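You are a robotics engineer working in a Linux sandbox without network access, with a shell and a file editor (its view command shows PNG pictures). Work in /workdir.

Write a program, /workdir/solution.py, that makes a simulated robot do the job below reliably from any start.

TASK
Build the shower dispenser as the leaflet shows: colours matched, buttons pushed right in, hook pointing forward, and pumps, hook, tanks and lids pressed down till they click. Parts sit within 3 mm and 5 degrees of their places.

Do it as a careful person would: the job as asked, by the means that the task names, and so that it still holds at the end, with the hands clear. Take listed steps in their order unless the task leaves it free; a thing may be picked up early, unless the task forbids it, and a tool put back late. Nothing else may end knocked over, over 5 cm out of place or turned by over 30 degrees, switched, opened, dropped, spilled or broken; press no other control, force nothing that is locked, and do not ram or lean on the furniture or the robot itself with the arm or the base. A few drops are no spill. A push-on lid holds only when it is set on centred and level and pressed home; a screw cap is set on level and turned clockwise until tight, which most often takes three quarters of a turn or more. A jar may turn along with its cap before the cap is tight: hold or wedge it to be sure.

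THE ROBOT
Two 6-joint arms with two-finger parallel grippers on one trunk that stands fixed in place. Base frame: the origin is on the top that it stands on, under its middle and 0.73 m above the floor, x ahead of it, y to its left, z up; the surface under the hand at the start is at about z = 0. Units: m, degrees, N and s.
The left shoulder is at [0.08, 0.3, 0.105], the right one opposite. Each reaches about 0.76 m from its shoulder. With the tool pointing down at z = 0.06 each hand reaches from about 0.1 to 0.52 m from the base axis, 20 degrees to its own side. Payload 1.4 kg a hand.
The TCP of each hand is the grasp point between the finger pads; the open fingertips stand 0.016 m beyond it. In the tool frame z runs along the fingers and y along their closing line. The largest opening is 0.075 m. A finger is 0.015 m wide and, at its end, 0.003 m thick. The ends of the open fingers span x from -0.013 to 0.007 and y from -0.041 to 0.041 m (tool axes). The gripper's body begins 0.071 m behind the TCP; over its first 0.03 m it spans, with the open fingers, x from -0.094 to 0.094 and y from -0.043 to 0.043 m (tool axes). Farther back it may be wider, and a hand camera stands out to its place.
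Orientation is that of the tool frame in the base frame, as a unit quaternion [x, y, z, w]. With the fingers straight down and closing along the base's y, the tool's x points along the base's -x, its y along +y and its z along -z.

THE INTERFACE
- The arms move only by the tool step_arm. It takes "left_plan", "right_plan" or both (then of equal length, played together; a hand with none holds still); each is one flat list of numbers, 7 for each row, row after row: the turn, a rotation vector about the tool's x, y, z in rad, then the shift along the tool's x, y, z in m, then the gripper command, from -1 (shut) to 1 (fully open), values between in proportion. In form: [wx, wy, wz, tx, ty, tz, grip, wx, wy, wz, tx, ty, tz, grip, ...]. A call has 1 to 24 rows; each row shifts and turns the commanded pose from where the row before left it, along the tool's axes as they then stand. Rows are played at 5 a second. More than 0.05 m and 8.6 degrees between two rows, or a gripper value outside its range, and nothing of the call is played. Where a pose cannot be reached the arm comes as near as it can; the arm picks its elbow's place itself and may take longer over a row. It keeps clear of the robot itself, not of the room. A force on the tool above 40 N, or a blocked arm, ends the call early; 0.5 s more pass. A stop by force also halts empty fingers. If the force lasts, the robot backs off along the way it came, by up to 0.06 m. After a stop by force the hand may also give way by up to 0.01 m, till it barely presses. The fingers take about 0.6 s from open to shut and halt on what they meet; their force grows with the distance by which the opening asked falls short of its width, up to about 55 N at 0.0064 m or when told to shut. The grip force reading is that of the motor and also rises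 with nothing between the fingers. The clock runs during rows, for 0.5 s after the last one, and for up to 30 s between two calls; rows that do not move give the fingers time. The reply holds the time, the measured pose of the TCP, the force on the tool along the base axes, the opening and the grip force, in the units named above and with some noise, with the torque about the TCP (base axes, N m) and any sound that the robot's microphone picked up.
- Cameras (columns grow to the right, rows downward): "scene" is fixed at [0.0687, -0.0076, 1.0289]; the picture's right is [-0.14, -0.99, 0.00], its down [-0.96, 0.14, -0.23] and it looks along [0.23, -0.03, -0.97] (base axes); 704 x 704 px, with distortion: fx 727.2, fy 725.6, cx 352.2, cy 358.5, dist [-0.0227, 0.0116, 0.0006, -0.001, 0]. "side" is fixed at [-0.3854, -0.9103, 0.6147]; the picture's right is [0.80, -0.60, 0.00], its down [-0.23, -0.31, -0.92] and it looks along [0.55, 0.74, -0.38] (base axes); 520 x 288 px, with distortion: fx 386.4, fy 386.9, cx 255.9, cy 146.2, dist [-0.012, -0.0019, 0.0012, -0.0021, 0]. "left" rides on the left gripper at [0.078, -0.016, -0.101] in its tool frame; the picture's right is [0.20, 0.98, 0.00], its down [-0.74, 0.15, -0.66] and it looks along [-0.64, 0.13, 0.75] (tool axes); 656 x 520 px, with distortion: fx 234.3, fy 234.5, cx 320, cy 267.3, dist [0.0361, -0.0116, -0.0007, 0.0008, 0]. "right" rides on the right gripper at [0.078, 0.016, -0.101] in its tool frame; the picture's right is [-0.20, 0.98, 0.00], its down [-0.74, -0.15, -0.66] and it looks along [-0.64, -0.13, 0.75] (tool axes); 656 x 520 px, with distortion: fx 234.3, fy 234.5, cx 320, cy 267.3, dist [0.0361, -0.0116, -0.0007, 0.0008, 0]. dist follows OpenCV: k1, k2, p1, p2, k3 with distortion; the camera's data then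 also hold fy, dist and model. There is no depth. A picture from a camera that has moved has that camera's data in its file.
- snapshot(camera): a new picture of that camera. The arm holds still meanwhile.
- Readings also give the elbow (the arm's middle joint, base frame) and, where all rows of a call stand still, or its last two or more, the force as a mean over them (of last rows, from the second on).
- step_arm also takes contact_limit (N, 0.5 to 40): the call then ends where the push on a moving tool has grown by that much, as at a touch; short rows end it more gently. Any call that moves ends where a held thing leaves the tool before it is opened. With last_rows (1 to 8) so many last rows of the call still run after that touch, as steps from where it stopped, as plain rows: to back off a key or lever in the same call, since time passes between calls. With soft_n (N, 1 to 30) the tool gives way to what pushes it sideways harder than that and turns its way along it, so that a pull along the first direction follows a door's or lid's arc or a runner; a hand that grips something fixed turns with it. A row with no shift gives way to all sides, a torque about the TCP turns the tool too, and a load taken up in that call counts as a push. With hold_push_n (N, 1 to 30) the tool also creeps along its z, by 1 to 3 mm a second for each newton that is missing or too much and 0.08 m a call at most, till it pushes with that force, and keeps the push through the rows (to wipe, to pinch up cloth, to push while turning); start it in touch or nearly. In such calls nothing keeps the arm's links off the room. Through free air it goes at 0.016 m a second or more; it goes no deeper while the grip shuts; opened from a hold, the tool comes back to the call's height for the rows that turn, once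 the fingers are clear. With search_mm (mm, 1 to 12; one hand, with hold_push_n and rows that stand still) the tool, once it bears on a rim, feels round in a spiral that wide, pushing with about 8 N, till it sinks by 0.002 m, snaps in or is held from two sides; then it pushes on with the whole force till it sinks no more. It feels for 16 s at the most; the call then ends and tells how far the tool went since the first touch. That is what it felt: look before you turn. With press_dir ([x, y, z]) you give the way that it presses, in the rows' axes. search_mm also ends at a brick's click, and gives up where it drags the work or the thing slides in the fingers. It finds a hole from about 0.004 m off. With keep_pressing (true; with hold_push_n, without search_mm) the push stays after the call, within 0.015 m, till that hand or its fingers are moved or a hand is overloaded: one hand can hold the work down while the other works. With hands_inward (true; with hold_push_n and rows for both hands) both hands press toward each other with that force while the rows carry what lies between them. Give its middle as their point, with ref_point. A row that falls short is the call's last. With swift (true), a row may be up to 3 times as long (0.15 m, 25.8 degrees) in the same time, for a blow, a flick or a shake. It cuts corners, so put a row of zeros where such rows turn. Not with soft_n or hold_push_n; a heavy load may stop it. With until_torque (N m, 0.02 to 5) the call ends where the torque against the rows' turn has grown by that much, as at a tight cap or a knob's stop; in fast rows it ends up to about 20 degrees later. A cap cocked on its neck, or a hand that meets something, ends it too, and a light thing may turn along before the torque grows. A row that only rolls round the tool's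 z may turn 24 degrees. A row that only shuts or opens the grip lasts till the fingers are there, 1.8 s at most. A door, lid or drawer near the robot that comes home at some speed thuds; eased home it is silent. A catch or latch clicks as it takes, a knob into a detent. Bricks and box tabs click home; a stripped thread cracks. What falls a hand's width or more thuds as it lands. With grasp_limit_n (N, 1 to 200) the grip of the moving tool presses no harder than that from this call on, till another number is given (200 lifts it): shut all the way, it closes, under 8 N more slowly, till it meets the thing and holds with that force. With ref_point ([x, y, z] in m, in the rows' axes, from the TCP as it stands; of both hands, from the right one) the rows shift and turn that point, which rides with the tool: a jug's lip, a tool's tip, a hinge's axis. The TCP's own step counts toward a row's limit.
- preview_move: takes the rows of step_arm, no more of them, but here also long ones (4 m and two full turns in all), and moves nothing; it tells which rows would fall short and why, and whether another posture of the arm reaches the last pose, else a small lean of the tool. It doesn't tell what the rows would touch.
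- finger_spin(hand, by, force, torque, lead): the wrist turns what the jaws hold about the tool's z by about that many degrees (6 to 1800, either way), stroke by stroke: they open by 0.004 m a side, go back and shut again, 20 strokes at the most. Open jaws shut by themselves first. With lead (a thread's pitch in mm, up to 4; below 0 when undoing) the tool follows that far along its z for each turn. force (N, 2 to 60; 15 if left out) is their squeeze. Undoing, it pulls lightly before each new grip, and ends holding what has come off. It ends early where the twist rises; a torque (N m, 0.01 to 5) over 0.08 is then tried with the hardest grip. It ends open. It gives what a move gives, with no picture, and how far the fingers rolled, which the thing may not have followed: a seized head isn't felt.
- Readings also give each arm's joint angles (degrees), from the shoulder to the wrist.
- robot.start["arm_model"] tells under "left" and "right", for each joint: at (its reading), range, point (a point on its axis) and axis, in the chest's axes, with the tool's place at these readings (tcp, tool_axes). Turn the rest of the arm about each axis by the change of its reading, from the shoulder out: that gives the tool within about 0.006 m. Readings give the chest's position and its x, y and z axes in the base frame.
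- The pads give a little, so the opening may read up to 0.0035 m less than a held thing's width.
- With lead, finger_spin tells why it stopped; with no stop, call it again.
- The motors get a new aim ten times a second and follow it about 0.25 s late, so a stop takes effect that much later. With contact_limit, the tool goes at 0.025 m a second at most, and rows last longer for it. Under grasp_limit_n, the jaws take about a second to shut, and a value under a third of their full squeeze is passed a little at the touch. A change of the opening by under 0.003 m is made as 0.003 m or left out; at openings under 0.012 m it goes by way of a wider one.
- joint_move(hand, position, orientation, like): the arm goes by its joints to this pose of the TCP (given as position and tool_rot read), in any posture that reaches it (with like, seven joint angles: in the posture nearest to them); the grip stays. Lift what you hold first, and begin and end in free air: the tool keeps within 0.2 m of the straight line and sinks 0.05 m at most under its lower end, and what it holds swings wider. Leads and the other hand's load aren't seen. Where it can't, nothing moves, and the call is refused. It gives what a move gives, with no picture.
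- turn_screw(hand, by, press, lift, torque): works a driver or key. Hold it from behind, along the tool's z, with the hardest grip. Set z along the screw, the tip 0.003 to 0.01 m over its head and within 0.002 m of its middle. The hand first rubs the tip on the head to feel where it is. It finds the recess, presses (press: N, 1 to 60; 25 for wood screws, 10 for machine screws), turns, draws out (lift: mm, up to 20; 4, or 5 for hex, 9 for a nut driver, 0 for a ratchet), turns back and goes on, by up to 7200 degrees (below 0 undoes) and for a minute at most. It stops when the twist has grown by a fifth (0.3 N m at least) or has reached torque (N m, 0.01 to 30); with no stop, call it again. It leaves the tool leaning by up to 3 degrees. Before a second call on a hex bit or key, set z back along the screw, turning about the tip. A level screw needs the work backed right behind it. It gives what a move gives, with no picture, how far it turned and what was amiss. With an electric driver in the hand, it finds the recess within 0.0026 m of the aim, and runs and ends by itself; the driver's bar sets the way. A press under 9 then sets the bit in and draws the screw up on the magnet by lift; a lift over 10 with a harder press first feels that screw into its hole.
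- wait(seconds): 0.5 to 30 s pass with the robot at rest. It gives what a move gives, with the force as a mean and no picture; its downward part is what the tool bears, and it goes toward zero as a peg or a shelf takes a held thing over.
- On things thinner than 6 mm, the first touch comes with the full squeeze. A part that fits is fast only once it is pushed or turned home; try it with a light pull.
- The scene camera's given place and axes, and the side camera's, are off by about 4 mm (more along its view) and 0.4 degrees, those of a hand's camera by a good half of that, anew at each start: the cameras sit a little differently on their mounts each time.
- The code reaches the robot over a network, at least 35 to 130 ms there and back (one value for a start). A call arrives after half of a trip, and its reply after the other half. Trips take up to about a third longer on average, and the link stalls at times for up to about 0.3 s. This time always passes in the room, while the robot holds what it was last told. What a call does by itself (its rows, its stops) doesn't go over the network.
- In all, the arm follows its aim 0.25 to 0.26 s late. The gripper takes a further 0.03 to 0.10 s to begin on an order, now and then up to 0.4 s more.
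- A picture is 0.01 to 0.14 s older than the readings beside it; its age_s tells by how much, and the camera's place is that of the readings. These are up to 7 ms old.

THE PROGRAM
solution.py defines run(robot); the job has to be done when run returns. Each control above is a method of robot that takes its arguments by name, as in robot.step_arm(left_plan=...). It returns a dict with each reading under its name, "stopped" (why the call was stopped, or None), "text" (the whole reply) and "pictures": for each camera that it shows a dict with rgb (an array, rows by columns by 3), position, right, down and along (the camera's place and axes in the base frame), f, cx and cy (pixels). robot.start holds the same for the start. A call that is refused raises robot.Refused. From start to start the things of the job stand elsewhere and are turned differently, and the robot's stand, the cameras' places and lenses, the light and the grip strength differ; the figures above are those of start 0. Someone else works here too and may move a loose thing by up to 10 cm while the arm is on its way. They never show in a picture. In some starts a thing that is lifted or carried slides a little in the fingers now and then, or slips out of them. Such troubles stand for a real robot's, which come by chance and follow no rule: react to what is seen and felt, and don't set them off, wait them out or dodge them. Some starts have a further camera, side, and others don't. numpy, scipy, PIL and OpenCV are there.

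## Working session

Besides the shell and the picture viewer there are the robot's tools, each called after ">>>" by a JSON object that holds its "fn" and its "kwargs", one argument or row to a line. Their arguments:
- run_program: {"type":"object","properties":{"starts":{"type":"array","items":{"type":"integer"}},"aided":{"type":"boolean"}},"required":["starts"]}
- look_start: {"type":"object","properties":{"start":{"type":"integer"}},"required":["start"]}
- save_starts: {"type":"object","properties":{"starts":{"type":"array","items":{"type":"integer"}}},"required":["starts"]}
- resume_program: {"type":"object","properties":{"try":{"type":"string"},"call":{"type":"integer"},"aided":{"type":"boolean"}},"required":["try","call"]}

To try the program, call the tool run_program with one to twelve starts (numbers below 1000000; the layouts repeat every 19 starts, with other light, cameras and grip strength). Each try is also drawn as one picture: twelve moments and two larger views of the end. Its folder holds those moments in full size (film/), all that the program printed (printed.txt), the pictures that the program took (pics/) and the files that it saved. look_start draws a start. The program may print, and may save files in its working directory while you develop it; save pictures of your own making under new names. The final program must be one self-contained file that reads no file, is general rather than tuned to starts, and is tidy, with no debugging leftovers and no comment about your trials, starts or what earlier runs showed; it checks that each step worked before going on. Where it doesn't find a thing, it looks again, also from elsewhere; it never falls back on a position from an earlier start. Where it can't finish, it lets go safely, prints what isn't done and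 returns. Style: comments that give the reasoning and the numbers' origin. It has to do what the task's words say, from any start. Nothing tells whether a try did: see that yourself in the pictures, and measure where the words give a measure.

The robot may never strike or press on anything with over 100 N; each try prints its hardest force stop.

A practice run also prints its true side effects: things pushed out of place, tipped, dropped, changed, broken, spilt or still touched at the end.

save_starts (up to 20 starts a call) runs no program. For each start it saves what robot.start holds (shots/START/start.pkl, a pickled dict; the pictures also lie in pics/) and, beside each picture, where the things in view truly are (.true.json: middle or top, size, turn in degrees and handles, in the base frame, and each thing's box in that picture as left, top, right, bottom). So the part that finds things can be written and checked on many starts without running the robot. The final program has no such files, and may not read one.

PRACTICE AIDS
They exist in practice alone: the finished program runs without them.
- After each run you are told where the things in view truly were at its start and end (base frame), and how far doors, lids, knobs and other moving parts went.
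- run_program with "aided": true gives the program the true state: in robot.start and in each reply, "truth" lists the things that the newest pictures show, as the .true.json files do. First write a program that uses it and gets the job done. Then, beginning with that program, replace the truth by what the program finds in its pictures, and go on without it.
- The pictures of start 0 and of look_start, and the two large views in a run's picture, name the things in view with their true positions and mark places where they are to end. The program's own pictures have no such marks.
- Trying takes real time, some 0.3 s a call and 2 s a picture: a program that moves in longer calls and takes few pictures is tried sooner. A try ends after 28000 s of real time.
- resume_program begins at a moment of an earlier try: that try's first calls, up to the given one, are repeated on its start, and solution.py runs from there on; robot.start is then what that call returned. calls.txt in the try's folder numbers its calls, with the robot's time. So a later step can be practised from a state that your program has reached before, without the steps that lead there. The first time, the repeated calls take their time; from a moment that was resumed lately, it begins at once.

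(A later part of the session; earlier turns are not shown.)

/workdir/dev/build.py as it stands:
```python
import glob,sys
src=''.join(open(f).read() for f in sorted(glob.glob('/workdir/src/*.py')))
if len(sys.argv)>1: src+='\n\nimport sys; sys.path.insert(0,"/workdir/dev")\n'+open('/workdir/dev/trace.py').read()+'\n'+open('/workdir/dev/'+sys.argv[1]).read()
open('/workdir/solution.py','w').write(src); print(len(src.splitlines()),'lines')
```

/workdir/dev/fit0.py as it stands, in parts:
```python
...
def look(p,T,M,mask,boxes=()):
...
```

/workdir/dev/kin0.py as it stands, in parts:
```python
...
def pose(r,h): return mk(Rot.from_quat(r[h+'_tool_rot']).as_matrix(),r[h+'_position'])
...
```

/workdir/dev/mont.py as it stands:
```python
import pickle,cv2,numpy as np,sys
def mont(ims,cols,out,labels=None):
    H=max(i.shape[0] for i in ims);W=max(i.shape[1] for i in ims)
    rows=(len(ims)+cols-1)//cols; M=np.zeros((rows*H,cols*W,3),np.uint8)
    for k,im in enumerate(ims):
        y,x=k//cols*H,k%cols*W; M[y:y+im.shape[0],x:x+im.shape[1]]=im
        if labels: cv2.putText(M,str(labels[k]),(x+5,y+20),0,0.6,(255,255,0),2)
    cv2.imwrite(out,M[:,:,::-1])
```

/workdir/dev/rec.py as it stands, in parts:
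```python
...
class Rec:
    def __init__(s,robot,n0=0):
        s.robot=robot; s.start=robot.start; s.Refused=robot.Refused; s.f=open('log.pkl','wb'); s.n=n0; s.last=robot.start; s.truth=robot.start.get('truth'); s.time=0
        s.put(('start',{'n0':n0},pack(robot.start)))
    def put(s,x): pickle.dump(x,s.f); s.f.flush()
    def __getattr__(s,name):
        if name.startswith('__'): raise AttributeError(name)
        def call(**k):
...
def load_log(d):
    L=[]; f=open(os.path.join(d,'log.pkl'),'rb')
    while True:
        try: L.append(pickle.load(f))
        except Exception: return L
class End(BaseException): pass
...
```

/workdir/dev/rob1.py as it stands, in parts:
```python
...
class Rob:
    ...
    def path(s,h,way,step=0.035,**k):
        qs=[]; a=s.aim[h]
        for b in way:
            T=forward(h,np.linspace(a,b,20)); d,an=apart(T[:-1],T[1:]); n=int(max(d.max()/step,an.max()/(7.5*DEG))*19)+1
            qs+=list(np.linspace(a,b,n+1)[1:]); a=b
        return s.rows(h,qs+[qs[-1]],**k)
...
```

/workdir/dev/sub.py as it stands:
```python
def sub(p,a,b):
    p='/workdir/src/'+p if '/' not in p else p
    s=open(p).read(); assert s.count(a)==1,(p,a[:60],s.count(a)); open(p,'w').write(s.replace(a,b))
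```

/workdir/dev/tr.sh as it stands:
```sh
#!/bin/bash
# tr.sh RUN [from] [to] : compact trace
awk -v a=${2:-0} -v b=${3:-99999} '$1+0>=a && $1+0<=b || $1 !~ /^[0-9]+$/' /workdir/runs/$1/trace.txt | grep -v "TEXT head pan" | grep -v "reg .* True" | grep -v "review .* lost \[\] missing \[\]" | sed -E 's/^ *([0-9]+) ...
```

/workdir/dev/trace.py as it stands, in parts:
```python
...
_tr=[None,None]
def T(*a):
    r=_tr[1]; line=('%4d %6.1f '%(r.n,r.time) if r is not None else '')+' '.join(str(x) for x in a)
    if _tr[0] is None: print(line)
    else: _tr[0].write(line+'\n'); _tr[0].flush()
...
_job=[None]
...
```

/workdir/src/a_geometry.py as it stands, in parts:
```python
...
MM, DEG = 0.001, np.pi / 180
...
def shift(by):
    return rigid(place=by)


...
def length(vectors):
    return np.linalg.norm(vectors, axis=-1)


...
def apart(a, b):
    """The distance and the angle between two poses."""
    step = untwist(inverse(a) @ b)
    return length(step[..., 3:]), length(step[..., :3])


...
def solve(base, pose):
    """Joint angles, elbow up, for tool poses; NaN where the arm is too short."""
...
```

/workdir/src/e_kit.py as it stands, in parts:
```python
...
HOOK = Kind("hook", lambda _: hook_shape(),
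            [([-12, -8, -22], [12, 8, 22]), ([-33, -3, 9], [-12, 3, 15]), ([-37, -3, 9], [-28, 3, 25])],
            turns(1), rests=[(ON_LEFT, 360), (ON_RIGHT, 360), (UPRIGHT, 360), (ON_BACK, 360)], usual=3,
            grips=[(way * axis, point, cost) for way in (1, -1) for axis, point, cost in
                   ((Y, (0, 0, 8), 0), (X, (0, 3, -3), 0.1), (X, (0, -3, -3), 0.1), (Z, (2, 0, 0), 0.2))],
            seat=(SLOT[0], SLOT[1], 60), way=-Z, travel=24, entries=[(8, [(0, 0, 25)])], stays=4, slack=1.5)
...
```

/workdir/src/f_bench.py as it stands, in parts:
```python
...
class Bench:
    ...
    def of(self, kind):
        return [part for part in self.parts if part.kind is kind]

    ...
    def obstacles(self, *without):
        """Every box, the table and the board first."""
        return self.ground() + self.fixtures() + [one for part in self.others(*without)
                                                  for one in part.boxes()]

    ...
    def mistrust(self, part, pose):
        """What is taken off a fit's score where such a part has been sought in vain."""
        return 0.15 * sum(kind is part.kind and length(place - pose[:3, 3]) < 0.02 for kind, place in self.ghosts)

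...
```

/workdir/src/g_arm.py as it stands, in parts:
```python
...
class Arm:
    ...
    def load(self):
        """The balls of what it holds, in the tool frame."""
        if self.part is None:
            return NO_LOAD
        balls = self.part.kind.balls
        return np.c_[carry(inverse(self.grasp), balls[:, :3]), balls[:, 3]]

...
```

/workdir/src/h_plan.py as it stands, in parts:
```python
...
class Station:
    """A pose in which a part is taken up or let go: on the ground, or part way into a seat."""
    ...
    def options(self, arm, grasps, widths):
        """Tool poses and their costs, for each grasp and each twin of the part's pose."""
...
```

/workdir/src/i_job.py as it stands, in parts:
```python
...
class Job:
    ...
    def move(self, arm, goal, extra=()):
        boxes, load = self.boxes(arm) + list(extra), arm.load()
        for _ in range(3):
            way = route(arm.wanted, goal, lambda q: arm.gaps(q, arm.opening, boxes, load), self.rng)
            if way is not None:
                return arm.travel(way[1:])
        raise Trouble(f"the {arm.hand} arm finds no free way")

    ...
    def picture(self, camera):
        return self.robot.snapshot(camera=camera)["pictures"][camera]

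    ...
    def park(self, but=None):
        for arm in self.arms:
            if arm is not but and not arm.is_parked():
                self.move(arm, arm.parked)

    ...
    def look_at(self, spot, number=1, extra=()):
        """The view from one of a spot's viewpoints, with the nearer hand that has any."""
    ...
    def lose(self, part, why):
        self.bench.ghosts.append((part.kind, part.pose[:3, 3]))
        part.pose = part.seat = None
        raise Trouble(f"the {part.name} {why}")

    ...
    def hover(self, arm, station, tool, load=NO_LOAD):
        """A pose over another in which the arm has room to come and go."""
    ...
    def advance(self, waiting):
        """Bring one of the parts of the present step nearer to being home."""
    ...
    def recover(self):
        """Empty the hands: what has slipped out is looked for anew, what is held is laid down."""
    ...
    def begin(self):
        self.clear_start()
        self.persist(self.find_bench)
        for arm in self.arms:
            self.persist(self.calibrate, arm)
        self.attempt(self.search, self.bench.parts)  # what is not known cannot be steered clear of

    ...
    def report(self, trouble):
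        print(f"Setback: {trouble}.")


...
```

```bash
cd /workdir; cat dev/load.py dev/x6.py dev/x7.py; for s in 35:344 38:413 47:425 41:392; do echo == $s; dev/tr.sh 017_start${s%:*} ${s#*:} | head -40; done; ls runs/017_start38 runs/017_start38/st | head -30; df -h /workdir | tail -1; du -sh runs
```

```text
import glob,os,pickle,json,time,sys
_src=''.join(open(f).read() for f in sorted(glob.glob('/workdir/src/*.py')))
open('/tmp/core_%d.py'%os.getuid(),'w').write(_src)
exec(compile(_src,'/tmp/core_%d.py'%os.getuid(),'exec'))
from mont import mont
np.set_printoptions(suppress=True,linewidth=170,precision=2)
def read_pose(r,h): return rigid(Rotation.from_quat(r[h+'_tool_rot']).as_matrix(),r[h+'_position'])
def overlay(view,items,s=2,crop=None,solids=(),gamma=0.8):
    im=cv2.resize((255*(view.rgb/255)**gamma).astype(np.uint8),None,fx=s,fy=s,interpolation=cv2.INTER_CUBIC); U=[]
    for k,(sh,T) in enumerate(items):
        _,_,px,_=view.edges(sh,T,solids); U.append(px)
        for u in px: cv2.circle(im,tuple(np.round(((u+.5)*s-.5)*16).astype(int)),14,(255,0,0) if k==0 else (255,255,0),-1,cv2.LINE_AA,4)
    if crop and len(U[0]):
        c=(U[0].min(0)+U[0].max(0))/2*s; x,y=np.clip(c-crop/2,0,np.array(im.shape[1::-1])-crop).astype(int); im=im[y:y+crop,x:x+crop]
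    return im
def sixs(v): return '['+' '.join('%6.2f'%a for a in np.r_[v[:3]/DEG,v[3:]/MM])+']'
def run(robot):
    R=Rec(robot); _tr[:]=[open('trace.txt','w'),R]; job=_job[0]=Job(R)
    job.clear_start(); rng=np.random.default_rng(1); out=[]
    for arm in job.arms[::-1]:
        arm.travel([READY]); n=0
        side=SIDE[arm.hand]
        while n<(330 if arm.hand=='right' else 90):
            lean=rng.uniform(0,85)*DEG; yaw=rng.uniform(0,360)*DEG; roll=rng.uniform(0,360)*DEG
            P=shift([rng.uniform(0.08,0.33),side*rng.uniform(-0.2,0.55),rng.uniform(0.01,0.2)])@about(Z,yaw)@about(Y,np.pi-lean)@about(Z,roll)
            q=solve(arm.stand,P)
            if not limit_gap(q)>2*DEG: continue
            g=arm.gaps(q,0.075,[box([-500,-900,-50],[900,900,0])]+STANDS+[POLE])
            if g[0]<0.003 or not -0.03<g[1:].min()<0.07: continue
            qs=np.linspace(arm.aim,q,25)
            if limit_gap(qs).min()<0: continue
            poses=forward(arm.stand,qs)
            rows=np.c_[untwist(inverse(poses[:-1])@poses[1:]),np.ones(24)]
            try: r=R.preview_move(**{arm.hand+'_plan':rows.ravel().tolist()}); txt=r['text']
            except R.Refused as e: txt='REFUSED '+str(e)
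            out.append((arm.hand,qs,txt)); n+=1
        arm.travel([arm.parked])
    pickle.dump(out,open('prev.pkl','wb')); print('done')
def run(robot):
    R=Rec(robot); _tr[:]=[open('trace.txt','w'),R]; job=_job[0]=Job(R); print(os.getcwd(),os.cpu_count())
    job.clear_start(); rng=np.random.default_rng(int(abs(robot.start['left_wrist_force'][0]*1e3+robot.start['left_position'][2]*1e7))); out=[]; t0=time.time()
    for arm in job.arms[::-1]:
        arm.travel([READY]); n=0; side=SIDE[arm.hand]
        N=60000; lean=rng.uniform(0,70,N)*DEG; yaw,roll=rng.uniform(0,360,(2,N))*DEG
        P=shift(np.c_[rng.uniform(0.11,0.33,N),side*rng.uniform(0.08,0.52,N),rng.uniform(0.015,0.15,N)])@about(Z,yaw)@about(Y,np.pi-lean)@about(Z,roll)
        Q=solve(arm.stand,P); Q=Q[limit_gap(Q)>2*DEG]
        g=arm.gaps(Q,0.045,[box([-500,-900,-50],[900,900,0])]); Q=Q[(g[:,0]>0.008)&(g[:,1]>-0.05)&(g[:,1]<0.03)]
        for q in Q:
            qs=arm.aim+(q-arm.aim)*np.r_[np.linspace(0,0.72,9),np.linspace(0.72,1,17)[1:]][:,None]
            if limit_gap(qs).min()<0: continue
            poses=forward(arm.stand,qs)
            rows=np.c_[untwist(inverse(poses[:-1])@poses[1:]),np.full(24,0.2)]
            try: r=robot.preview_move(**{arm.hand+'_plan':rows.ravel().tolist()}); txt=r['text']
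            except R.Refused as e: txt='REFUSED '+str(e)
            out.append((arm.hand,qs,txt)); n+=1
            if n>=(160 if arm.hand=='right' else 60): break
        arm.travel([arm.parked])
    r=R.snapshot(camera='scene')
    pickle.dump(out,open('prev.pkl','wb')); print('done',len(out),r.get('time'),R.time,time.time()-t0)
== 35:344
344 measure 0.2 0.68/46 [0.05 -1.96 0.20 -0.19 -0.64 -0.32] true [-37 -51 37] tilt 0 yaw -90.0, est-true [-1.2 -0.6 0.7]
344 HOME green button true [-37 -51 37] tilt 0 yaw -90.0, est-true [-1 0 1]
344 ADVANCE ['hook']
347 pick hook [-51 -191 20] up[-0 -1 -0] cost 6.6 right lean 0 w24 true [-62 -197 20] tilt 90 yaw -146.0, est-true [21.2 12.4 0]
347 pick hook [-51 -191 20] up[-0 -1 -0] cost 6.3 right lean 0 w24 true [-62 -197 20] tilt 90 yaw -146.0, est-true [21.2 12.4 0]
347 unblock hook -> hook
347 pick hook [-51 -191 20] up[-0 -1 -0] cost 6.6 right lean 0 w24 true [-62 -197 20] tilt 90 yaw -146.0, est-true [21.2 12.4 0]
349 pick hook [-51 -191 20] up[0 -1 -0] cost 6.0 right lean 0 w24 true [-62 -197 20] tilt 90 yaw -146.0, est-true [22.1 13 0.1]
350 settle x1 0.4 [-0.18 0.12 0.17 0.29 0.16 1.24]
351 glide [0.69 0.05 0.86] F [-1.3 -0.4 1.8]
352 fingers 0.0 -> 23.2 52.5
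353 glide [0.55 1.16 -3.08] F [1.3 0.3 -2.7]
354 hand 0.38/49 [-0.02 -0.79 0.32 -0.27 0.35 -0.15] gap 23.2
354 true [-61 -194 52] tilt 90 yaw 13.0, est-true [22.8 12.1 -0.3]
354 place stage [-100 280 20] up[0 -1 0] lean 1
357 hand 0.50/52 [0.11 0.64 -0.17 0.60 -0.16 0.18] gap 23.2
357 true [-95 285 52] tilt 89 yaw 136.0, est-true [-1.9 -26.3 0.2]
358 glide [-3.16 -3.88 -2.6] F [0.5 -1.9 1.1]
359 glide [-2.35 -1.33 2] F [0.2 0.2 4.8]
360 fingers 31.0 -> 31.2 0.0
361 glide [-1.79 0.58 -4.51] F [0.7 0.4 -2.6]
361 pick hook [-100 280 20] up[0 -1 0] cost 3.5 right lean 50 w24 true [-101 292 20] tilt 90 yaw 29.0, est-true [-0.5 -24.5 0]
364 reg right False 0.41/270 x6 [-0.70 0.10 0.44 -1.39 2.78 -3.69]
364 review True lost ['hook', 'blue lid'] missing []
364 TROUBLE the hook is not where it was
364 Traceback (most recent call last):
 File "solution.py", line 2143, in run
 try: job.work(); T('DONE')
 ~~~~~~~~^^
 File "solution.py", line 2034, in work
 self.build(kind)
 ~~~~~~~~~~^^^^^^
 File "solution.py", line 2020, in build
 self.attempt(self.advance, waiting)
 ~~~~~~~~~~~~^^^^^^^^^^^^^^^^^^^^^^^
 File "solution.py", line 2075, in g
 r=f(*a,**k)
 File "solution.py", line 2003, in attempt
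 step(*arguments)
 ~~~~^^^^^^^^^^^^
== 38:413
413 measure -2.3 0.65/15 [-0.19 -0.15 -0.64 2.35 0.36 -0.14] true [-37 -51 37] tilt 0 yaw 90.0, est-true [1.3 0.4 0.9]
413 HOME green button true [-37 -51 37] tilt 0 yaw 90.0, est-true [-1 0 1]
413 ADVANCE ['hook']
417 pick hook [-70 -148 20] up[-0.01 -1 0] cost 2.7 right lean 50 w24 true [-76 -161 20] tilt 90 yaw -110.0, est-true [1.2 1 0.1]
417 pick hook [-70 -148 20] up[-0.01 -1 0] cost 2.7 right lean 50 w24 true [-76 -161 20] tilt 90 yaw -110.0, est-true [1.2 1 0.1]
420 review True lost ['hook'] missing []
420 TROUBLE the hook is not where it was
420 Traceback (most recent call last):
 File "solution.py", line 2143, in run
 try: job.work(); T('DONE')
 ~~~~~~~~^^
 File "solution.py", line 2034, in work
 self.build(kind)
 ~~~~~~~~~~^^^^^^
 File "solution.py", line 2020, in build
 self.attempt(self.advance, waiting)
 ~~~~~~~~~~~~^^^^^^^^^^^^^^^^^^^^^^^
 File "solution.py", line 2075, in g
 r=f(*a,**k)
 File "solution.py", line 2003, in attempt
 step(*arguments)
 ~~~~^^^^^^^^^^^^
 File "solution.py", line 2074, in g
 c=before(*a,**k) if before else None; t=time.process_time()
 ~~~~~~^^^^^^^^
 File "solution.py", line 2135, in <lambda>
 wrap(Job,'advance',before=lambda s,w:(save_state(s),T('ADVANCE',[p.name for p in w])))
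 ~~~~~~~~~~^^^
 File "solution.py", line 2113, in save_state
 pickle.dump(st,open('st/%s_%d.pkl'%('state' if arm is None else 'look',R.n),'wb'))
 ~~~~~~~~~~~^^^^^^^^^^^^^^^^^^^^^^^^^^^^^^^^^^^^^^^^^^^^^^^^^^^^^^^^^^^^^^^^^^^^^^^
_pickle.PicklingError: Can't pickle <class '<run_path>.Kind'>: import of module '<run_path>' failed

423 END real 1496 cpu 85
== 47:425
425 measure -1.0 0.67/46 [-0.56 -1.78 1.14 1.00 -0.01 -0.47] true [-37 -52 37] tilt 0 yaw -90.0, est-true [0 1 0.5]
425 HOME green button true [-37 -52 37] tilt 0 yaw -90.0, est-true [-1 1 1]
425 ADVANCE ['hook']
428 pick hook [-87 -145 20] up[0 -1 0] cost 7.5 left lean 0 w24 true [-78 -153 20] tilt 90 yaw -38.0, est-true [0.4 -0 -0.2]
428 pick hook [-87 -145 20] up[0 -1 0] cost 7.5 left lean 0 w24 true [-78 -153 20] tilt 90 yaw -38.0, est-true [0.4 -0 -0.2]
428 pick hook [-87 -145 20] up[0 -1 0] cost 6.7 right lean 10 w24 true [-78 -153 20] tilt 90 yaw -38.0, est-true [0.4 -0 -0.2]
428 unblock hook -> hook
428 pick hook [-87 -145 20] up[0 -1 0] cost 7.5 left lean 0 w24 true [-78 -153 20] tilt 90 yaw -38.0, est-true [0.4 -0 -0.2]
431 pick hook [-88 -144 20] up[-0 -1 -0] cost 6.9 left lean 0 w24 true [-78 -153 20] tilt 90 yaw -38.0, est-true [-0.3 1 -0]
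433 settle x2 1.3 [-0.16 0.10 0.17 -1.31 -0.27 -0.93]
434 glide [-1.33 0.16 -0.12] F [0.2 0.4 2]
435 fingers 0.0 -> 23.0 50.0
436 glide [-0.91 0.65 -4.49] F [-0.2 1.8 -2]
437 hand 0.76/24 [0.03 -0.64 -0.05 -0.74 -0.05 -0.93] gap 23.0
437 true [-80 -153 52] tilt 90 yaw 1.0, est-true [-0.2 0.8 -0.4]
437 place stage [-90 -170 20] up[0 -1 0] lean 0
439 hand 0.91/24 [-0.03 -0.42 0.15 -0.15 0.09 0.17] gap 23.0
439 true [-93 -183 53] tilt 89 yaw -29.0, est-true [-0.2 0.5 -1.1]
440 glide [-1.31 0.08 -0.9] F [0.6 -4.9 1.8]
441 glide [-1.94 -1.14 0.37] F [-0.2 -0.8 3.6]
442 fingers 31.0 -> 31.0 0.1
443 glide [-0.99 -1 -5.5] F [1 -0.4 -2.6]
443 pick hook [-90 -170 20] up[0 -1 0] cost 5.0 right lean 50 w24 true [-93 -184 20] tilt 90 yaw -76.0, est-true [1.6 1.5 0]
449 reg right False 0.49/280 x6 [-0.04 -0.18 0.05 -1.39 -0.08 -0.65]
449 review True lost ['hook'] missing []
449 TROUBLE the hook is not where it was
449 Traceback (most recent call last):
 File "solution.py", line 2143, in run
 try: job.work(); T('DONE')
 ~~~~~~~~^^
 File "solution.py", line 2034, in work
 self.build(kind)
 ~~~~~~~~~~^^^^^^
 File "solution.py", line 2020, in build
 self.attempt(self.advance, waiting)
 ~~~~~~~~~~~~^^^^^^^^^^^^^^^^^^^^^^^
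 File "solution.py", line 2075, in g
 r=f(*a,**k)
 File "solution.py", line 2003, in attempt
 step(*arguments)
== 41:392
392 measure 2.2 0.43/15 [-0.43 -0.02 0.65 -2.23 -0.33 0.06] true [-37 -52 37] tilt 0 yaw 90.0, est-true [-3.2 0.7 1.1]
392 HOME green button true [-37 -52 37] tilt 0 yaw 90.0, est-true [-1 1 1]
392 ADVANCE ['hook']
395 review False lost ['pink tank'] missing []
395 pick hook [-84 -209 20] up[-0 -1 -0] cost 7.1 right lean 0 w24 true [-83 -198 20] tilt 90 yaw 91.0, est-true [-0.5 1.4 -0.1]
395 pick hook [-84 -209 20] up[-0 -1 -0] cost 7.0 right lean 0 w24 true [-83 -198 20] tilt 90 yaw 91.0, est-true [-0.5 1.4 -0.1]
395 pick hook [-84 -209 20] up[-0 -1 -0] cost 7.1 right lean 0 w24 true [-83 -198 20] tilt 90 yaw 91.0, est-true [-0.5 1.4 -0.1]
395 unblock hook -> hook
395 pick hook [-84 -209 20] up[-0 -1 -0] cost 7.1 right lean 0 w24 true [-83 -198 20] tilt 90 yaw 91.0, est-true [-0.5 1.4 -0.1]
398 pick hook [-83 -210 20] up[-0 -1 0] cost 6.6 right lean 0 w24 true [-83 -198 20] tilt 90 yaw 91.0, est-true [0.1 0.5 -0.1]
400 settle x2 0.7 [-0.17 0.01 -0.30 -0.50 0.41 0.10]
401 glide [-0.39 0.53 0.28] F [0.2 -0.8 2.1]
402 fingers 0.0 -> 23.1 56.9
403 glide [-0.63 0.62 0.74] F [0.1 -1.2 -2.5]
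404 hand 0.70/41 [-0.25 -0.62 0.49 -0.72 -0.05 0.17] gap 23.1
404 true [-82 -197 57] tilt 90 yaw -126.0, est-true [0.4 0.7 -0.7]
404 place stage [-90 -170 20] up[0 -1 0] lean 1
407 hand 0.69/42 [-0.01 0.45 0.13 0.38 -0.22 0.06] gap 23.1
407 true [-96 -181 56] tilt 90 yaw -159.0, est-true [-0.1 0.7 -0.2]
408 glide [0.14 0.22 -0.12] F [0.4 -0.1 1.1]
409 glide [0.25 0.63 0.75] F [-0.4 -0.1 2.2]
410 fingers 31.0 -> 31.1 0.0
411 glide [0.15 0.02 1.41] F [-0.1 -0.2 -2.4]
411 pick hook [-90 -170 20] up[0 -1 0] cost 4.8 left lean 50 w24 true [-96 -181 20] tilt 90 yaw -42.0, est-true [-1.5 0.9 0]
417 review True lost ['hook'] missing []
417 TROUBLE the hook is not where it was
417 Traceback (most recent call last):
 File "solution.py", line 2143, in run
 try: job.work(); T('DONE')
 ~~~~~~~~^^
 File "solution.py", line 2034, in work
 self.build(kind)
 ~~~~~~~~~~^^^^^^
 File "solution.py", line 2020, in build
 self.attempt(self.advance, waiting)
 ~~~~~~~~~~~~^^^^^^^^^^^^^^^^^^^^^^^
 File "solution.py", line 2075, in g
 r=f(*a,**k)
 File "solution.py", line 2003, in attempt
 step(*arguments)
runs/017_start38:
calls.txt
film.png
printed.txt
solution.py
st
trace.txt

runs/017_start38/st:
look_102.pkl
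look_106.pkl
look_110.pkl
look_117.pkl
look_130.pkl
look_135.pkl
look_138.pkl
look_147.pkl
look_153.pkl
look_156.pkl
look_160.pkl
look_162.pkl
look_166.pkl
look_174.pkl
look_188.pkl
look_193.pkl
look_195.pkl
look_200.pkl
look_203.pkl
look_207.pkl
look_217.pkl
/dev/vda        252G  2.0G   80G   3% /
355M	runs
```

```bash
cd /workdir/dev; python3 - <<'E'
from sub import sub
sub('/workdir/dev/rec.py',"    def put(s,x): pickle.dump(x,s.f); s.f.flush()","""    def put(s,x):
        if s.f.tell()>25e6: s.k=getattr(s,'k_',0)+1; s.k_=s.k; s.f.close(); s.f=open('log%d.pkl'%s.k,'wb')
        pickle.dump(x,s.f); s.f.flush()""")
sub('/workdir/dev/rec.py',"s.time=0\n        s.put(","s.time=0; s.k_=0\n        s.put(")
sub('/workdir/dev/rec.py',"""    L=[]; f=open(os.path.join(d,'log.pkl'),'rb')
    while True:
        try: L.append(pickle.load(f))
        except Exception: return L""","""    L=[]
    for k in range(99):
        p=os.path.join(d,'log%s.pkl'%(k or ''))
        if not os.path.exists(p): break
        f=open(p,'rb')
        while True:
            try: L.append(pickle.load(f))
            except Exception: break
    return L""")
sub('f_bench.py',"return 0.15 * sum(kind is part.kind and length(place - pose[:3, 3]) < 0.02 for kind, place in self.ghosts)",
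 "return 0.15 * sum(name == part.kind.name and length(place - pose[:3, 3]) < 0.02\n                          for name, place in self.ghosts)")
sub('i_job.py',"self.bench.ghosts.append((part.kind, part.pose[:3, 3]))","self.bench.ghosts.append((part.kind.name, part.pose[:3, 3]))")
E
cat x8.py; cat t18.py; cat ../shots/0/pics/*scene*.true.json | python3 -c "
import json,sys
d=json.load(sys.stdin)
print(type(d))
for t in (d if isinstance(d,list) else d.get('things',d)): print(t)
" | head -30
```

```text
class Cap(BaseException): pass
def doit(job,parts,cap,count=None):
    bad=0
    while (waiting:=[p for p in parts if not p.home]) and (count is None or len(parts)-len(waiting)<count):
        if job.robot.time>cap: raise Cap()
        try: job.recover(); job.advance(waiting)
        except Trouble as t:
            bad+=1; job.report(t)
            if bad>2: return
def run(robot):
    R=Rec(robot); _tr[:]=[open('trace.txt','w'),R]; job=_job[0]=Job(R); s=int(os.getcwd().split('start')[-1])%19
    of=lambda kind,colour=None:[p for p in job.bench.parts if p.kind is kind and colour in (None,p.colour)]
    try:
        job.begin()
        if s==0: doit(job,of(BUTTON),450)
        elif s==16: doit(job,of(BUTTON,'green'),400); doit(job,of(HOOK),450)
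        elif s==2: doit(job,of(HOOK),300); doit(job,of(BUTTON),450)
        else:
            doit(job,of(PUMP),300,1); y=(inverse(job.bench.body)@[p for p in of(PUMP) if p.home][0].seat)[1,3]
            c=min(BAY,key=lambda c:abs(BAY[c]*MM-y)); doit(job,of(TANK,c),500); doit(job,of(LID,c),600)
        job.park(); job.picture('scene'); T('DONE')
    except BaseException: T(traceback.format_exc()); print('failed')
from det import *
ims=[];lab=[]
for a in sys.argv[1:]:
    v,b,T,s=setup(a); t2=time.time(); b.find_parts(v); o=[]
    for p in b.parts:
        c=match(p,T)
        if p.pose is None: o.append('%s MISSING%s'%(p.name,p.debug)); continue
        d=min([(length(centre(p)-t['centre'])*1000,t['tilt'],t['yaw']) for t in c],default=(99,0,0)); tilt=np.arccos(p.pose[2,2].clip(-1,1))/DEG
        if p.kind is BUTTON and abs((np.arctan2(p.pose[1,0],p.pose[0,0])/DEG-d[2])%180-90)>10: o.append(p.name+' yaw90')
        if d[0]>4 or abs(min(tilt,180-tilt)-min(d[1],180-d[1]))>4 or max(p.debug)<0.5: o.append('%s %.0fmm %.0f/%.0f %s'%(p.name,d[0],tilt,d[1],np.array(p.debug)))
    print(a.split('/')[-1],'leaf' if b.leaflet is not None else 'NOLEAF',len(b.clutter),'%.1fs'%(time.time()-t2),'; '.join(o))
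    ims.append(topdown(v,b,800)); lab.append(s)
mont(ims[:6],2,'../v/a.png',lab[:6])
<class 'dict'>
{'name': 'blue push button', 'centre': [0.257, -0.278, 0.023], 'size': [0.036, 0.038, 0.022], 'yaw': 70.0, 'tilt': 0, 'foot_top_z': [0.012, 0.034], 'box': [506, 351, 538, 384]}
{'name': 'pink push button', 'centre': [0.255, 0.2, 0.023], 'size': [0.036, 0.038, 0.022], 'yaw': 135.0, 'tilt': 0, 'foot_top_z': [0.012, 0.034], 'box': [172, 398, 210, 434]}
{'name': 'green push button', 'centre': [0.196, 0.261, 0.023], 'size': [0.036, 0.038, 0.022], 'yaw': 82.0, 'tilt': 0, 'foot_top_z': [0.012, 0.034], 'box': [137, 449, 167, 478]}
{'name': 'pump unit', 'centre': [0.488, 0.269, 0.012], 'size': [0.024, 0.024, 0.046], 'yaw': 53.0, 'tilt': 90, 'foot_top_z': [0.0, 0.024], 'box': [130, 263, 150, 285]}
{'name': 'blue shampoo tank', 'centre': [0.366, -0.174, 0.039], 'size': [0.054, 0.054, 0.095], 'yaw': 85.0, 'tilt': 90, 'foot_top_z': [0.012, 0.066], 'box': [403, 275, 477, 330]}
{'name': 'blue tank lid', 'centre': [0.31, 0.34, 0.021], 'size': [0.054, 0.054, 0.018], 'yaw': -80.0, 'tilt': 0, 'foot_top_z': [0.012, 0.03], 'box': [68, 370, 113, 414]}
{'name': 'pump unit', 'centre': [0.336, 0.217, 0.024], 'size': [0.024, 0.024, 0.046], 'yaw': 64.0, 'tilt': 90, 'foot_top_z': [0.012, 0.036], 'box': [158, 353, 192, 375]}
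{'name': 'pink conditioner tank', 'centre': [0.412, 0.305, 0.06], 'size': [0.054, 0.054, 0.095], 'yaw': -90.0, 'tilt': 0, 'foot_top_z': [0.012, 0.107], 'box': [70, 285, 131, 342]}
{'name': 'pink tank lid', 'centre': [0.448, -0.261, 0.021], 'size': [0.054, 0.054, 0.018], 'yaw': -148.0, 'tilt': 0, 'foot_top_z': [0.012, 0.03], 'box': [462, 224, 510, 270]}
{'name': 'pump unit', 'centre': [0.356, -0.303, 0.024], 'size': [0.024, 0.024, 0.046], 'yaw': 158.0, 'tilt': 90, 'foot_top_z': [0.012, 0.036], 'box': [516, 283, 536, 317]}
{'name': 'green body wash tank', 'centre': [0.408, 0.168, 0.039], 'size': [0.054, 0.054, 0.095], 'yaw': 168.0, 'tilt': 90, 'foot_top_z': [0.012, 0.066], 'box': [176, 270, 225, 345]}
{'name': 'green tank lid', 'centre': [0.322, -0.25, 0.021], 'size': [0.054, 0.054, 0.018], 'yaw': -90.0, 'tilt': 0, 'foot_top_z': [0.012, 0.03], 'box': [473, 308, 515, 348]}
{'name': 'flannel hook', 'centre': [0.242, -0.149, 0.02], 'size': [0.016, 0.049, 0.047], 'yaw': -110.0, 'tilt': 90, 'foot_top_z': [0.012, 0.028], 'box': [417, 372, 451, 409]}
{'name': 'small yellow t-shirt', 'centre': [0.407, 0.529, 0.028], 'corners': [[0.412, 0.629, 0.038], [0.316, 0.607, 0.013], [0.391, 0.418, 0.011], [0.524, 0.481, 0.007]], 'top_z': 0.073, 'own_corners': [[0.344, 0.547, 0.002], [0.373, 0.46, 0.002], [0.403, 0.433, 0.001], [0.363, 0.611, 0.001]], 'lies_open': 0.2, 'neck': [0.507, 0.508, 0.002]}
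{'name': 'brown work board', 'centre': [0.322, 0.025, 0.01], 'size': [0.72, 0.28, 0.02], 'yaw': -90.0, 'tilt': 0, 'foot_top_z': [0.0, 0.02], 'box': [59, 235, 569, 483]}
{'name': 'dispenser body', 'centre': [0.318, 0.012, 0.057], 'size': [0.222, 0.081, 0.09], 'yaw': -90.0, 'tilt': 0, 'foot_top_z': [0.012, 0.102], 'box': [232, 305, 398, 394]}
```

```bash
cd /workdir/dev; cat > x9.py <<'E'
class Cap(BaseException): pass
def doit(job,parts,cap,count=None):
    bad=0
    while (waiting:=[p for p in parts if not p.home]) and (count is None or len(parts)-len(waiting)<count):
        if job.robot.time>cap: raise Cap()
        try: job.recover(); job.advance(waiting)
        except Trouble as t:
            bad+=1; job.report(t)
            if bad>2: return
def run(robot):
    R=Rec(robot); _tr[:]=[open('trace.txt','w'),R]; job=_job[0]=Job(R)
    try:
        job.begin(); hook=job.bench.of(HOOK)[0]
        for arm in job.arms:
            here=Station(HOOK,hook.pose,job.bench.obstacles(hook)); tools,cost=here.options(arm,HOOK.grasps,HOOK.widths)
            tools=tools[cost<8]
            if not len(tools): continue
            job.park(but=arm); ch=[tools[tools[:,2,2].argmax()]]
            while len(ch)<6: ch.append(tools[np.min([apart(c,tools)[1] for c in ch],0).argmax()])
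            for t in ch:
                try:
                    arm.opening=0.035; job.move(arm,arm.solve(shift(0.012*Z)@job.hover(arm,here,t))); T('SHOT lean %.0f'%(np.arccos(-t[2,2])/DEG)); job.look(arm)
                except Trouble as e: T('skip',e)
        for k in (1,2,3):
            for v in job.look_at(hook.pose[:3,3],k): T('VIEW')
        job.park(); job.picture('scene'); T('DONE')
    except BaseException: T(traceback.format_exc()); print('failed')
E
python3 build.py x9.py
```

```text
2164 lines
```

>>> {"fn": "run_program", "kwargs": {
  "starts": [35,38,47,41],
  "aided": true
}}

```text
start 35: the program ran to its end; ended at 195 s after 70 calls; force stops 0; side effects: none; picture: runs/018_start35/film.png
truly, at the start (base frame, m): blue push button middle [0.187, -0.495, 0.023], turned 79.0 degrees; pink push button middle [0.251, -0.036, 0.023], turned -161.0 degrees; green push button middle [0.237, 0.085, 0.023], turned -90.0 degrees; pump unit middle [0.404, -0.242, 0.024], turned 64.0 degrees; blue shampoo tank middle [0.45, -0.429, 0.039], turned 1.0 degrees; blue tank lid middle [0.295, 0.146, 0.021], turned 174.0 degrees; pump unit middle [0.409, -0.176, 0.024], turned 106.0 degrees; pink conditioner tank middle [0.356, 0.051, 0.039], turned -73.0 degrees; pink tank lid middle [0.436, -0.503, 0.021], turned -81.0 degrees; pump unit middle [0.324, -0.509, 0.024], turned 154.0 degrees; green body wash tank middle [0.445, -0.057, 0.04], turned -157.0 degrees; green tank lid middle [0.322, -0.45, 0.021], turned -90.0 degrees; flannel hook middle [0.256, -0.385, 0.02], turned -147.0 degrees; small yellow t-shirt middle [0.407, 0.329, 0.028], its own corners (two of the hem, then the upper outer ends) [[0.344, 0.347, 0.002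], [0.373, 0.26, 0.002], [0.403, 0.233, 0.001], [0.363, 0.411, 0.001]], the middle of its top edge [0.507, 0.308, 0.002], 20% lying open; dispenser body middle [0.318, -0.188, 0.057], turned -90.0 degrees; brown work board middle [0.322, -0.175, 0.01], turned -90.0 degrees
truly, at the end (base frame, m): blue push button middle [0.187, -0.495, 0.023], turned 79.0 degrees; pink push button middle [0.251, -0.036, 0.023], turned -161.0 degrees; green push button middle [0.237, 0.085, 0.023], turned -90.0 degrees; pump unit middle [0.406, -0.243, 0.024], turned -26.0 degrees; blue shampoo tank middle [0.45, -0.429, 0.039], turned 1.0 degrees; blue tank lid middle [0.295, 0.146, 0.021], turned 174.0 degrees; pump unit middle [0.408, -0.177, 0.024], turned -165.0 degrees; pink conditioner tank middle [0.356, 0.051, 0.039], turned -73.0 degrees; pink tank lid middle [0.436, -0.503, 0.021], turned -81.0 degrees; pump unit middle [0.324, -0.51, 0.024], turned -116.0 degrees; green body wash tank middle [0.445, -0.057, 0.04], turned -156.0 degrees; green tank lid middle [0.345, -0.389, 0.021], turned -96.0 degrees; flannel hook middle [0.256, -0.385, 0.02], turned -147.0 degrees

start 38: the program ran to its end; ended at 227 s after 78 calls; force stops 0; side effects: none; picture: runs/018_start38/film.png
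truly, at the start (base frame, m): blue push button middle [0.257, -0.278, 0.023], turned 70.0 degrees; pink push button middle [0.255, 0.2, 0.023], turned 135.0 degrees; green push button middle [0.196, 0.261, 0.023], turned 82.0 degrees; pump unit middle [0.488, 0.269, 0.012], turned 53.0 degrees; blue shampoo tank middle [0.366, -0.174, 0.039], turned 85.0 degrees; blue tank lid middle [0.31, 0.34, 0.021], turned -80.0 degrees; pump unit middle [0.336, 0.217, 0.024], turned 64.0 degrees; pink conditioner tank middle [0.412, 0.305, 0.06], turned -90.0 degrees; pink tank lid middle [0.448, -0.261, 0.021], turned -148.0 degrees; pump unit middle [0.356, -0.303, 0.024], turned 158.0 degrees; green body wash tank middle [0.408, 0.168, 0.039], turned 168.0 degrees; green tank lid middle [0.322, -0.25, 0.021], turned -90.0 degrees; flannel hook middle [0.242, -0.149, 0.02], turned -110.0 degrees; small yellow t-shirt middle [0.407, 0.529, 0.028], its own corners (two of the hem, then the upper outer ends) [[0.344, 0.547, 0.002], [0.373, 0.46, 0.002], [0.403, 0.433, 0.001], [0.363, 0.611, 0.001]], the middle of its top edge [0.507, 0.508, 0.002], 20% lying open; brown work board middle [0.322, 0.025, 0.01], turned -90.0 degrees; dispenser body middle [0.318, 0.012, 0.057], turned -90.0 degrees
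truly, at the end (base frame, m): blue push button middle [0.257, -0.278, 0.023], turned 70.0 degrees; pink push button middle [0.255, 0.2, 0.023], turned 135.0 degrees; green push button middle [0.196, 0.261, 0.023], turned 82.0 degrees; pump unit middle [0.488, 0.269, 0.012], turned 53.0 degrees; blue shampoo tank middle [0.366, -0.174, 0.039], turned 85.0 degrees; blue tank lid middle [0.31, 0.34, 0.021], turned -80.0 degrees; pump unit middle [0.336, 0.217, 0.024], turned 64.0 degrees; pink conditioner tank middle [0.412, 0.305, 0.06], turned -90.0 degrees; pink tank lid middle [0.448, -0.261, 0.021], turned -148.0 degrees; pump unit middle [0.356, -0.303, 0.024], turned 158.0 degrees; green body wash tank middle [0.408, 0.168, 0.039], turned 168.0 degrees; green tank lid middle [0.322, -0.25, 0.021], turned -90.0 degrees; flannel hook middle [0.242, -0.149, 0.02], turned -110.0 degrees

start 47: the program ran to its end; ended at 265 s after 92 calls; force stops 0; side effects: none; picture: runs/018_start47/film.png
truly, at the start (base frame, m): blue push button middle [0.173, -0.226, 0.023], turned 159.0 degrees; pink push button middle [0.221, 0.253, 0.023], turned 29.0 degrees; green push button middle [0.172, 0.327, 0.023], turned 121.0 degrees; pump unit middle [0.34, 0.186, 0.024], turned -88.0 degrees; blue shampoo tank middle [0.381, -0.113, 0.039], turned 2.0 degrees; blue tank lid middle [0.272, 0.38, 0.021], turned -90.0 degrees; pump unit middle [0.436, 0.32, 0.012], turned -43.0 degrees; pink conditioner tank middle [0.362, 0.355, 0.06], turned -90.0 degrees; pink tank lid middle [0.37, -0.281, 0.021], turned -18.0 degrees; pump unit middle [0.307, -0.115, 0.024], turned 52.0 degrees; green body wash tank middle [0.288, 0.308, 0.039], turned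 173.0 degrees; green tank lid middle [0.265, -0.255, 0.021], turned -5.0 degrees; flannel hook middle [0.19, -0.091, 0.02], turned -38.0 degrees; dispenser leaflet middle [0.545, 0.074, 0.133], turned -89.0 degrees; brown work board middle [0.272, 0.075, 0.01], turned -90.0 degrees; dispenser body middle [0.268, 0.062, 0.057], turned -90.0 degrees
truly, at the end (base frame, m): blue push button middle [0.173, -0.226, 0.023], turned 159.0 degrees; pink push button middle [0.221, 0.253, 0.023], turned 29.0 degrees; green push button middle [0.172, 0.327, 0.023], turned 121.0 degrees; pump unit middle [0.34, 0.186, 0.024], turned -88.0 degrees; blue shampoo tank middle [0.381, -0.113, 0.039], turned 2.0 degrees; blue tank lid middle [0.272, 0.38, 0.021], turned -90.0 degrees; pump unit middle [0.436, 0.32, 0.012], turned -43.0 degrees; pink conditioner tank middle [0.362, 0.355, 0.06], turned -90.0 degrees; pink tank lid middle [0.37, -0.281, 0.021], turned -18.0 degrees; pump unit middle [0.307, -0.115, 0.024], turned 52.0 degrees; green body wash tank middle [0.288, 0.308, 0.039], turned 173.0 degrees; green tank lid middle [0.265, -0.255, 0.021], turned -5.0 degrees; flannel hook middle [0.19, -0.091, 0.02], turned -38.0 degrees; small yellow t-shirt middle [0.357, 0.579, 0.028], its own corners (two of the hem, then the upper outer ends) [[0.294, 0.597, 0.002], [0.323, 0.51, 0.002], [0.353, 0.483, 0.001], [0.313, 0.661, 0.001]], the middle of its top edge [0.457, 0.558, 0.002], 20% lying open

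start 41: the program ran to its end; ended at 263 s after 87 calls; force stops 0; side effects: none; picture: runs/018_start41/film.png
truly, at the start (base frame, m): blue push button middle [0.226, -0.241, 0.023], turned -123.0 degrees; pink push button middle [0.277, 0.244, 0.023], turned 51.0 degrees; green push button middle [0.198, 0.365, 0.023], turned -33.0 degrees; pump unit middle [0.45, 0.158, 0.024], turned 148.0 degrees; blue shampoo tank middle [0.412, -0.125, 0.06], turned -90.0 degrees; blue tank lid middle [0.305, 0.404, 0.021], turned 13.0 degrees; pump unit middle [0.477, 0.294, 0.017], turned 23.0 degrees; pink conditioner tank middle [0.445, 0.368, 0.039], turned 40.0 degrees; pink tank lid middle [0.451, -0.293, 0.018], turned 179.0 degrees; pump unit middle [0.347, -0.276, 0.024], turned 133.0 degrees; green body wash tank middle [0.369, 0.285, 0.039], turned 175.0 degrees; green tank lid middle [0.335, -0.153, 0.021], turned -134.0 degrees; flannel hook middle [0.235, -0.136, 0.02], turned 91.0 degrees; dispenser body middle [0.318, 0.062, 0.057], turned -90.0 degrees; brown work board middle [0.322, 0.075, 0.01], turned -90.0 degrees; small yellow t-shirt middle [0.407, 0.579, 0.028], its own corners (two of the hem, then the upper outer ends) [[0.344, 0.597, 0.002], [0.373, 0.51, 0.002], [0.403, 0.483, 0.001], [0.363, 0.661, 0.001]], the middle of its top edge [0.507, 0.558, 0.002], 20% lying open
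truly, at the end (base frame, m): blue push button middle [0.226, -0.241, 0.023], turned -123.0 degrees; pink push button middle [0.277, 0.244, 0.023], turned 51.0 degrees; green push button middle [0.198, 0.365, 0.023], turned -33.0 degrees; pump unit middle [0.45, 0.158, 0.024], turned 148.0 degrees; blue shampoo tank middle [0.412, -0.125, 0.06], turned -90.0 degrees; blue tank lid middle [0.305, 0.404, 0.021], turned 13.0 degrees; pump unit middle [0.477, 0.294, 0.017], turned 23.0 degrees; pink conditioner tank middle [0.445, 0.368, 0.039], turned 40.0 degrees; pink tank lid middle [0.451, -0.293, 0.018], turned 179.0 degrees; pump unit middle [0.347, -0.276, 0.024], turned 133.0 degrees; green body wash tank middle [0.369, 0.285, 0.039], turned 175.0 degrees; green tank lid middle [0.316, -0.105, 0.021], turned -134.0 degrees; flannel hook middle [0.235, -0.136, 0.02], turned 91.0 degrees
```

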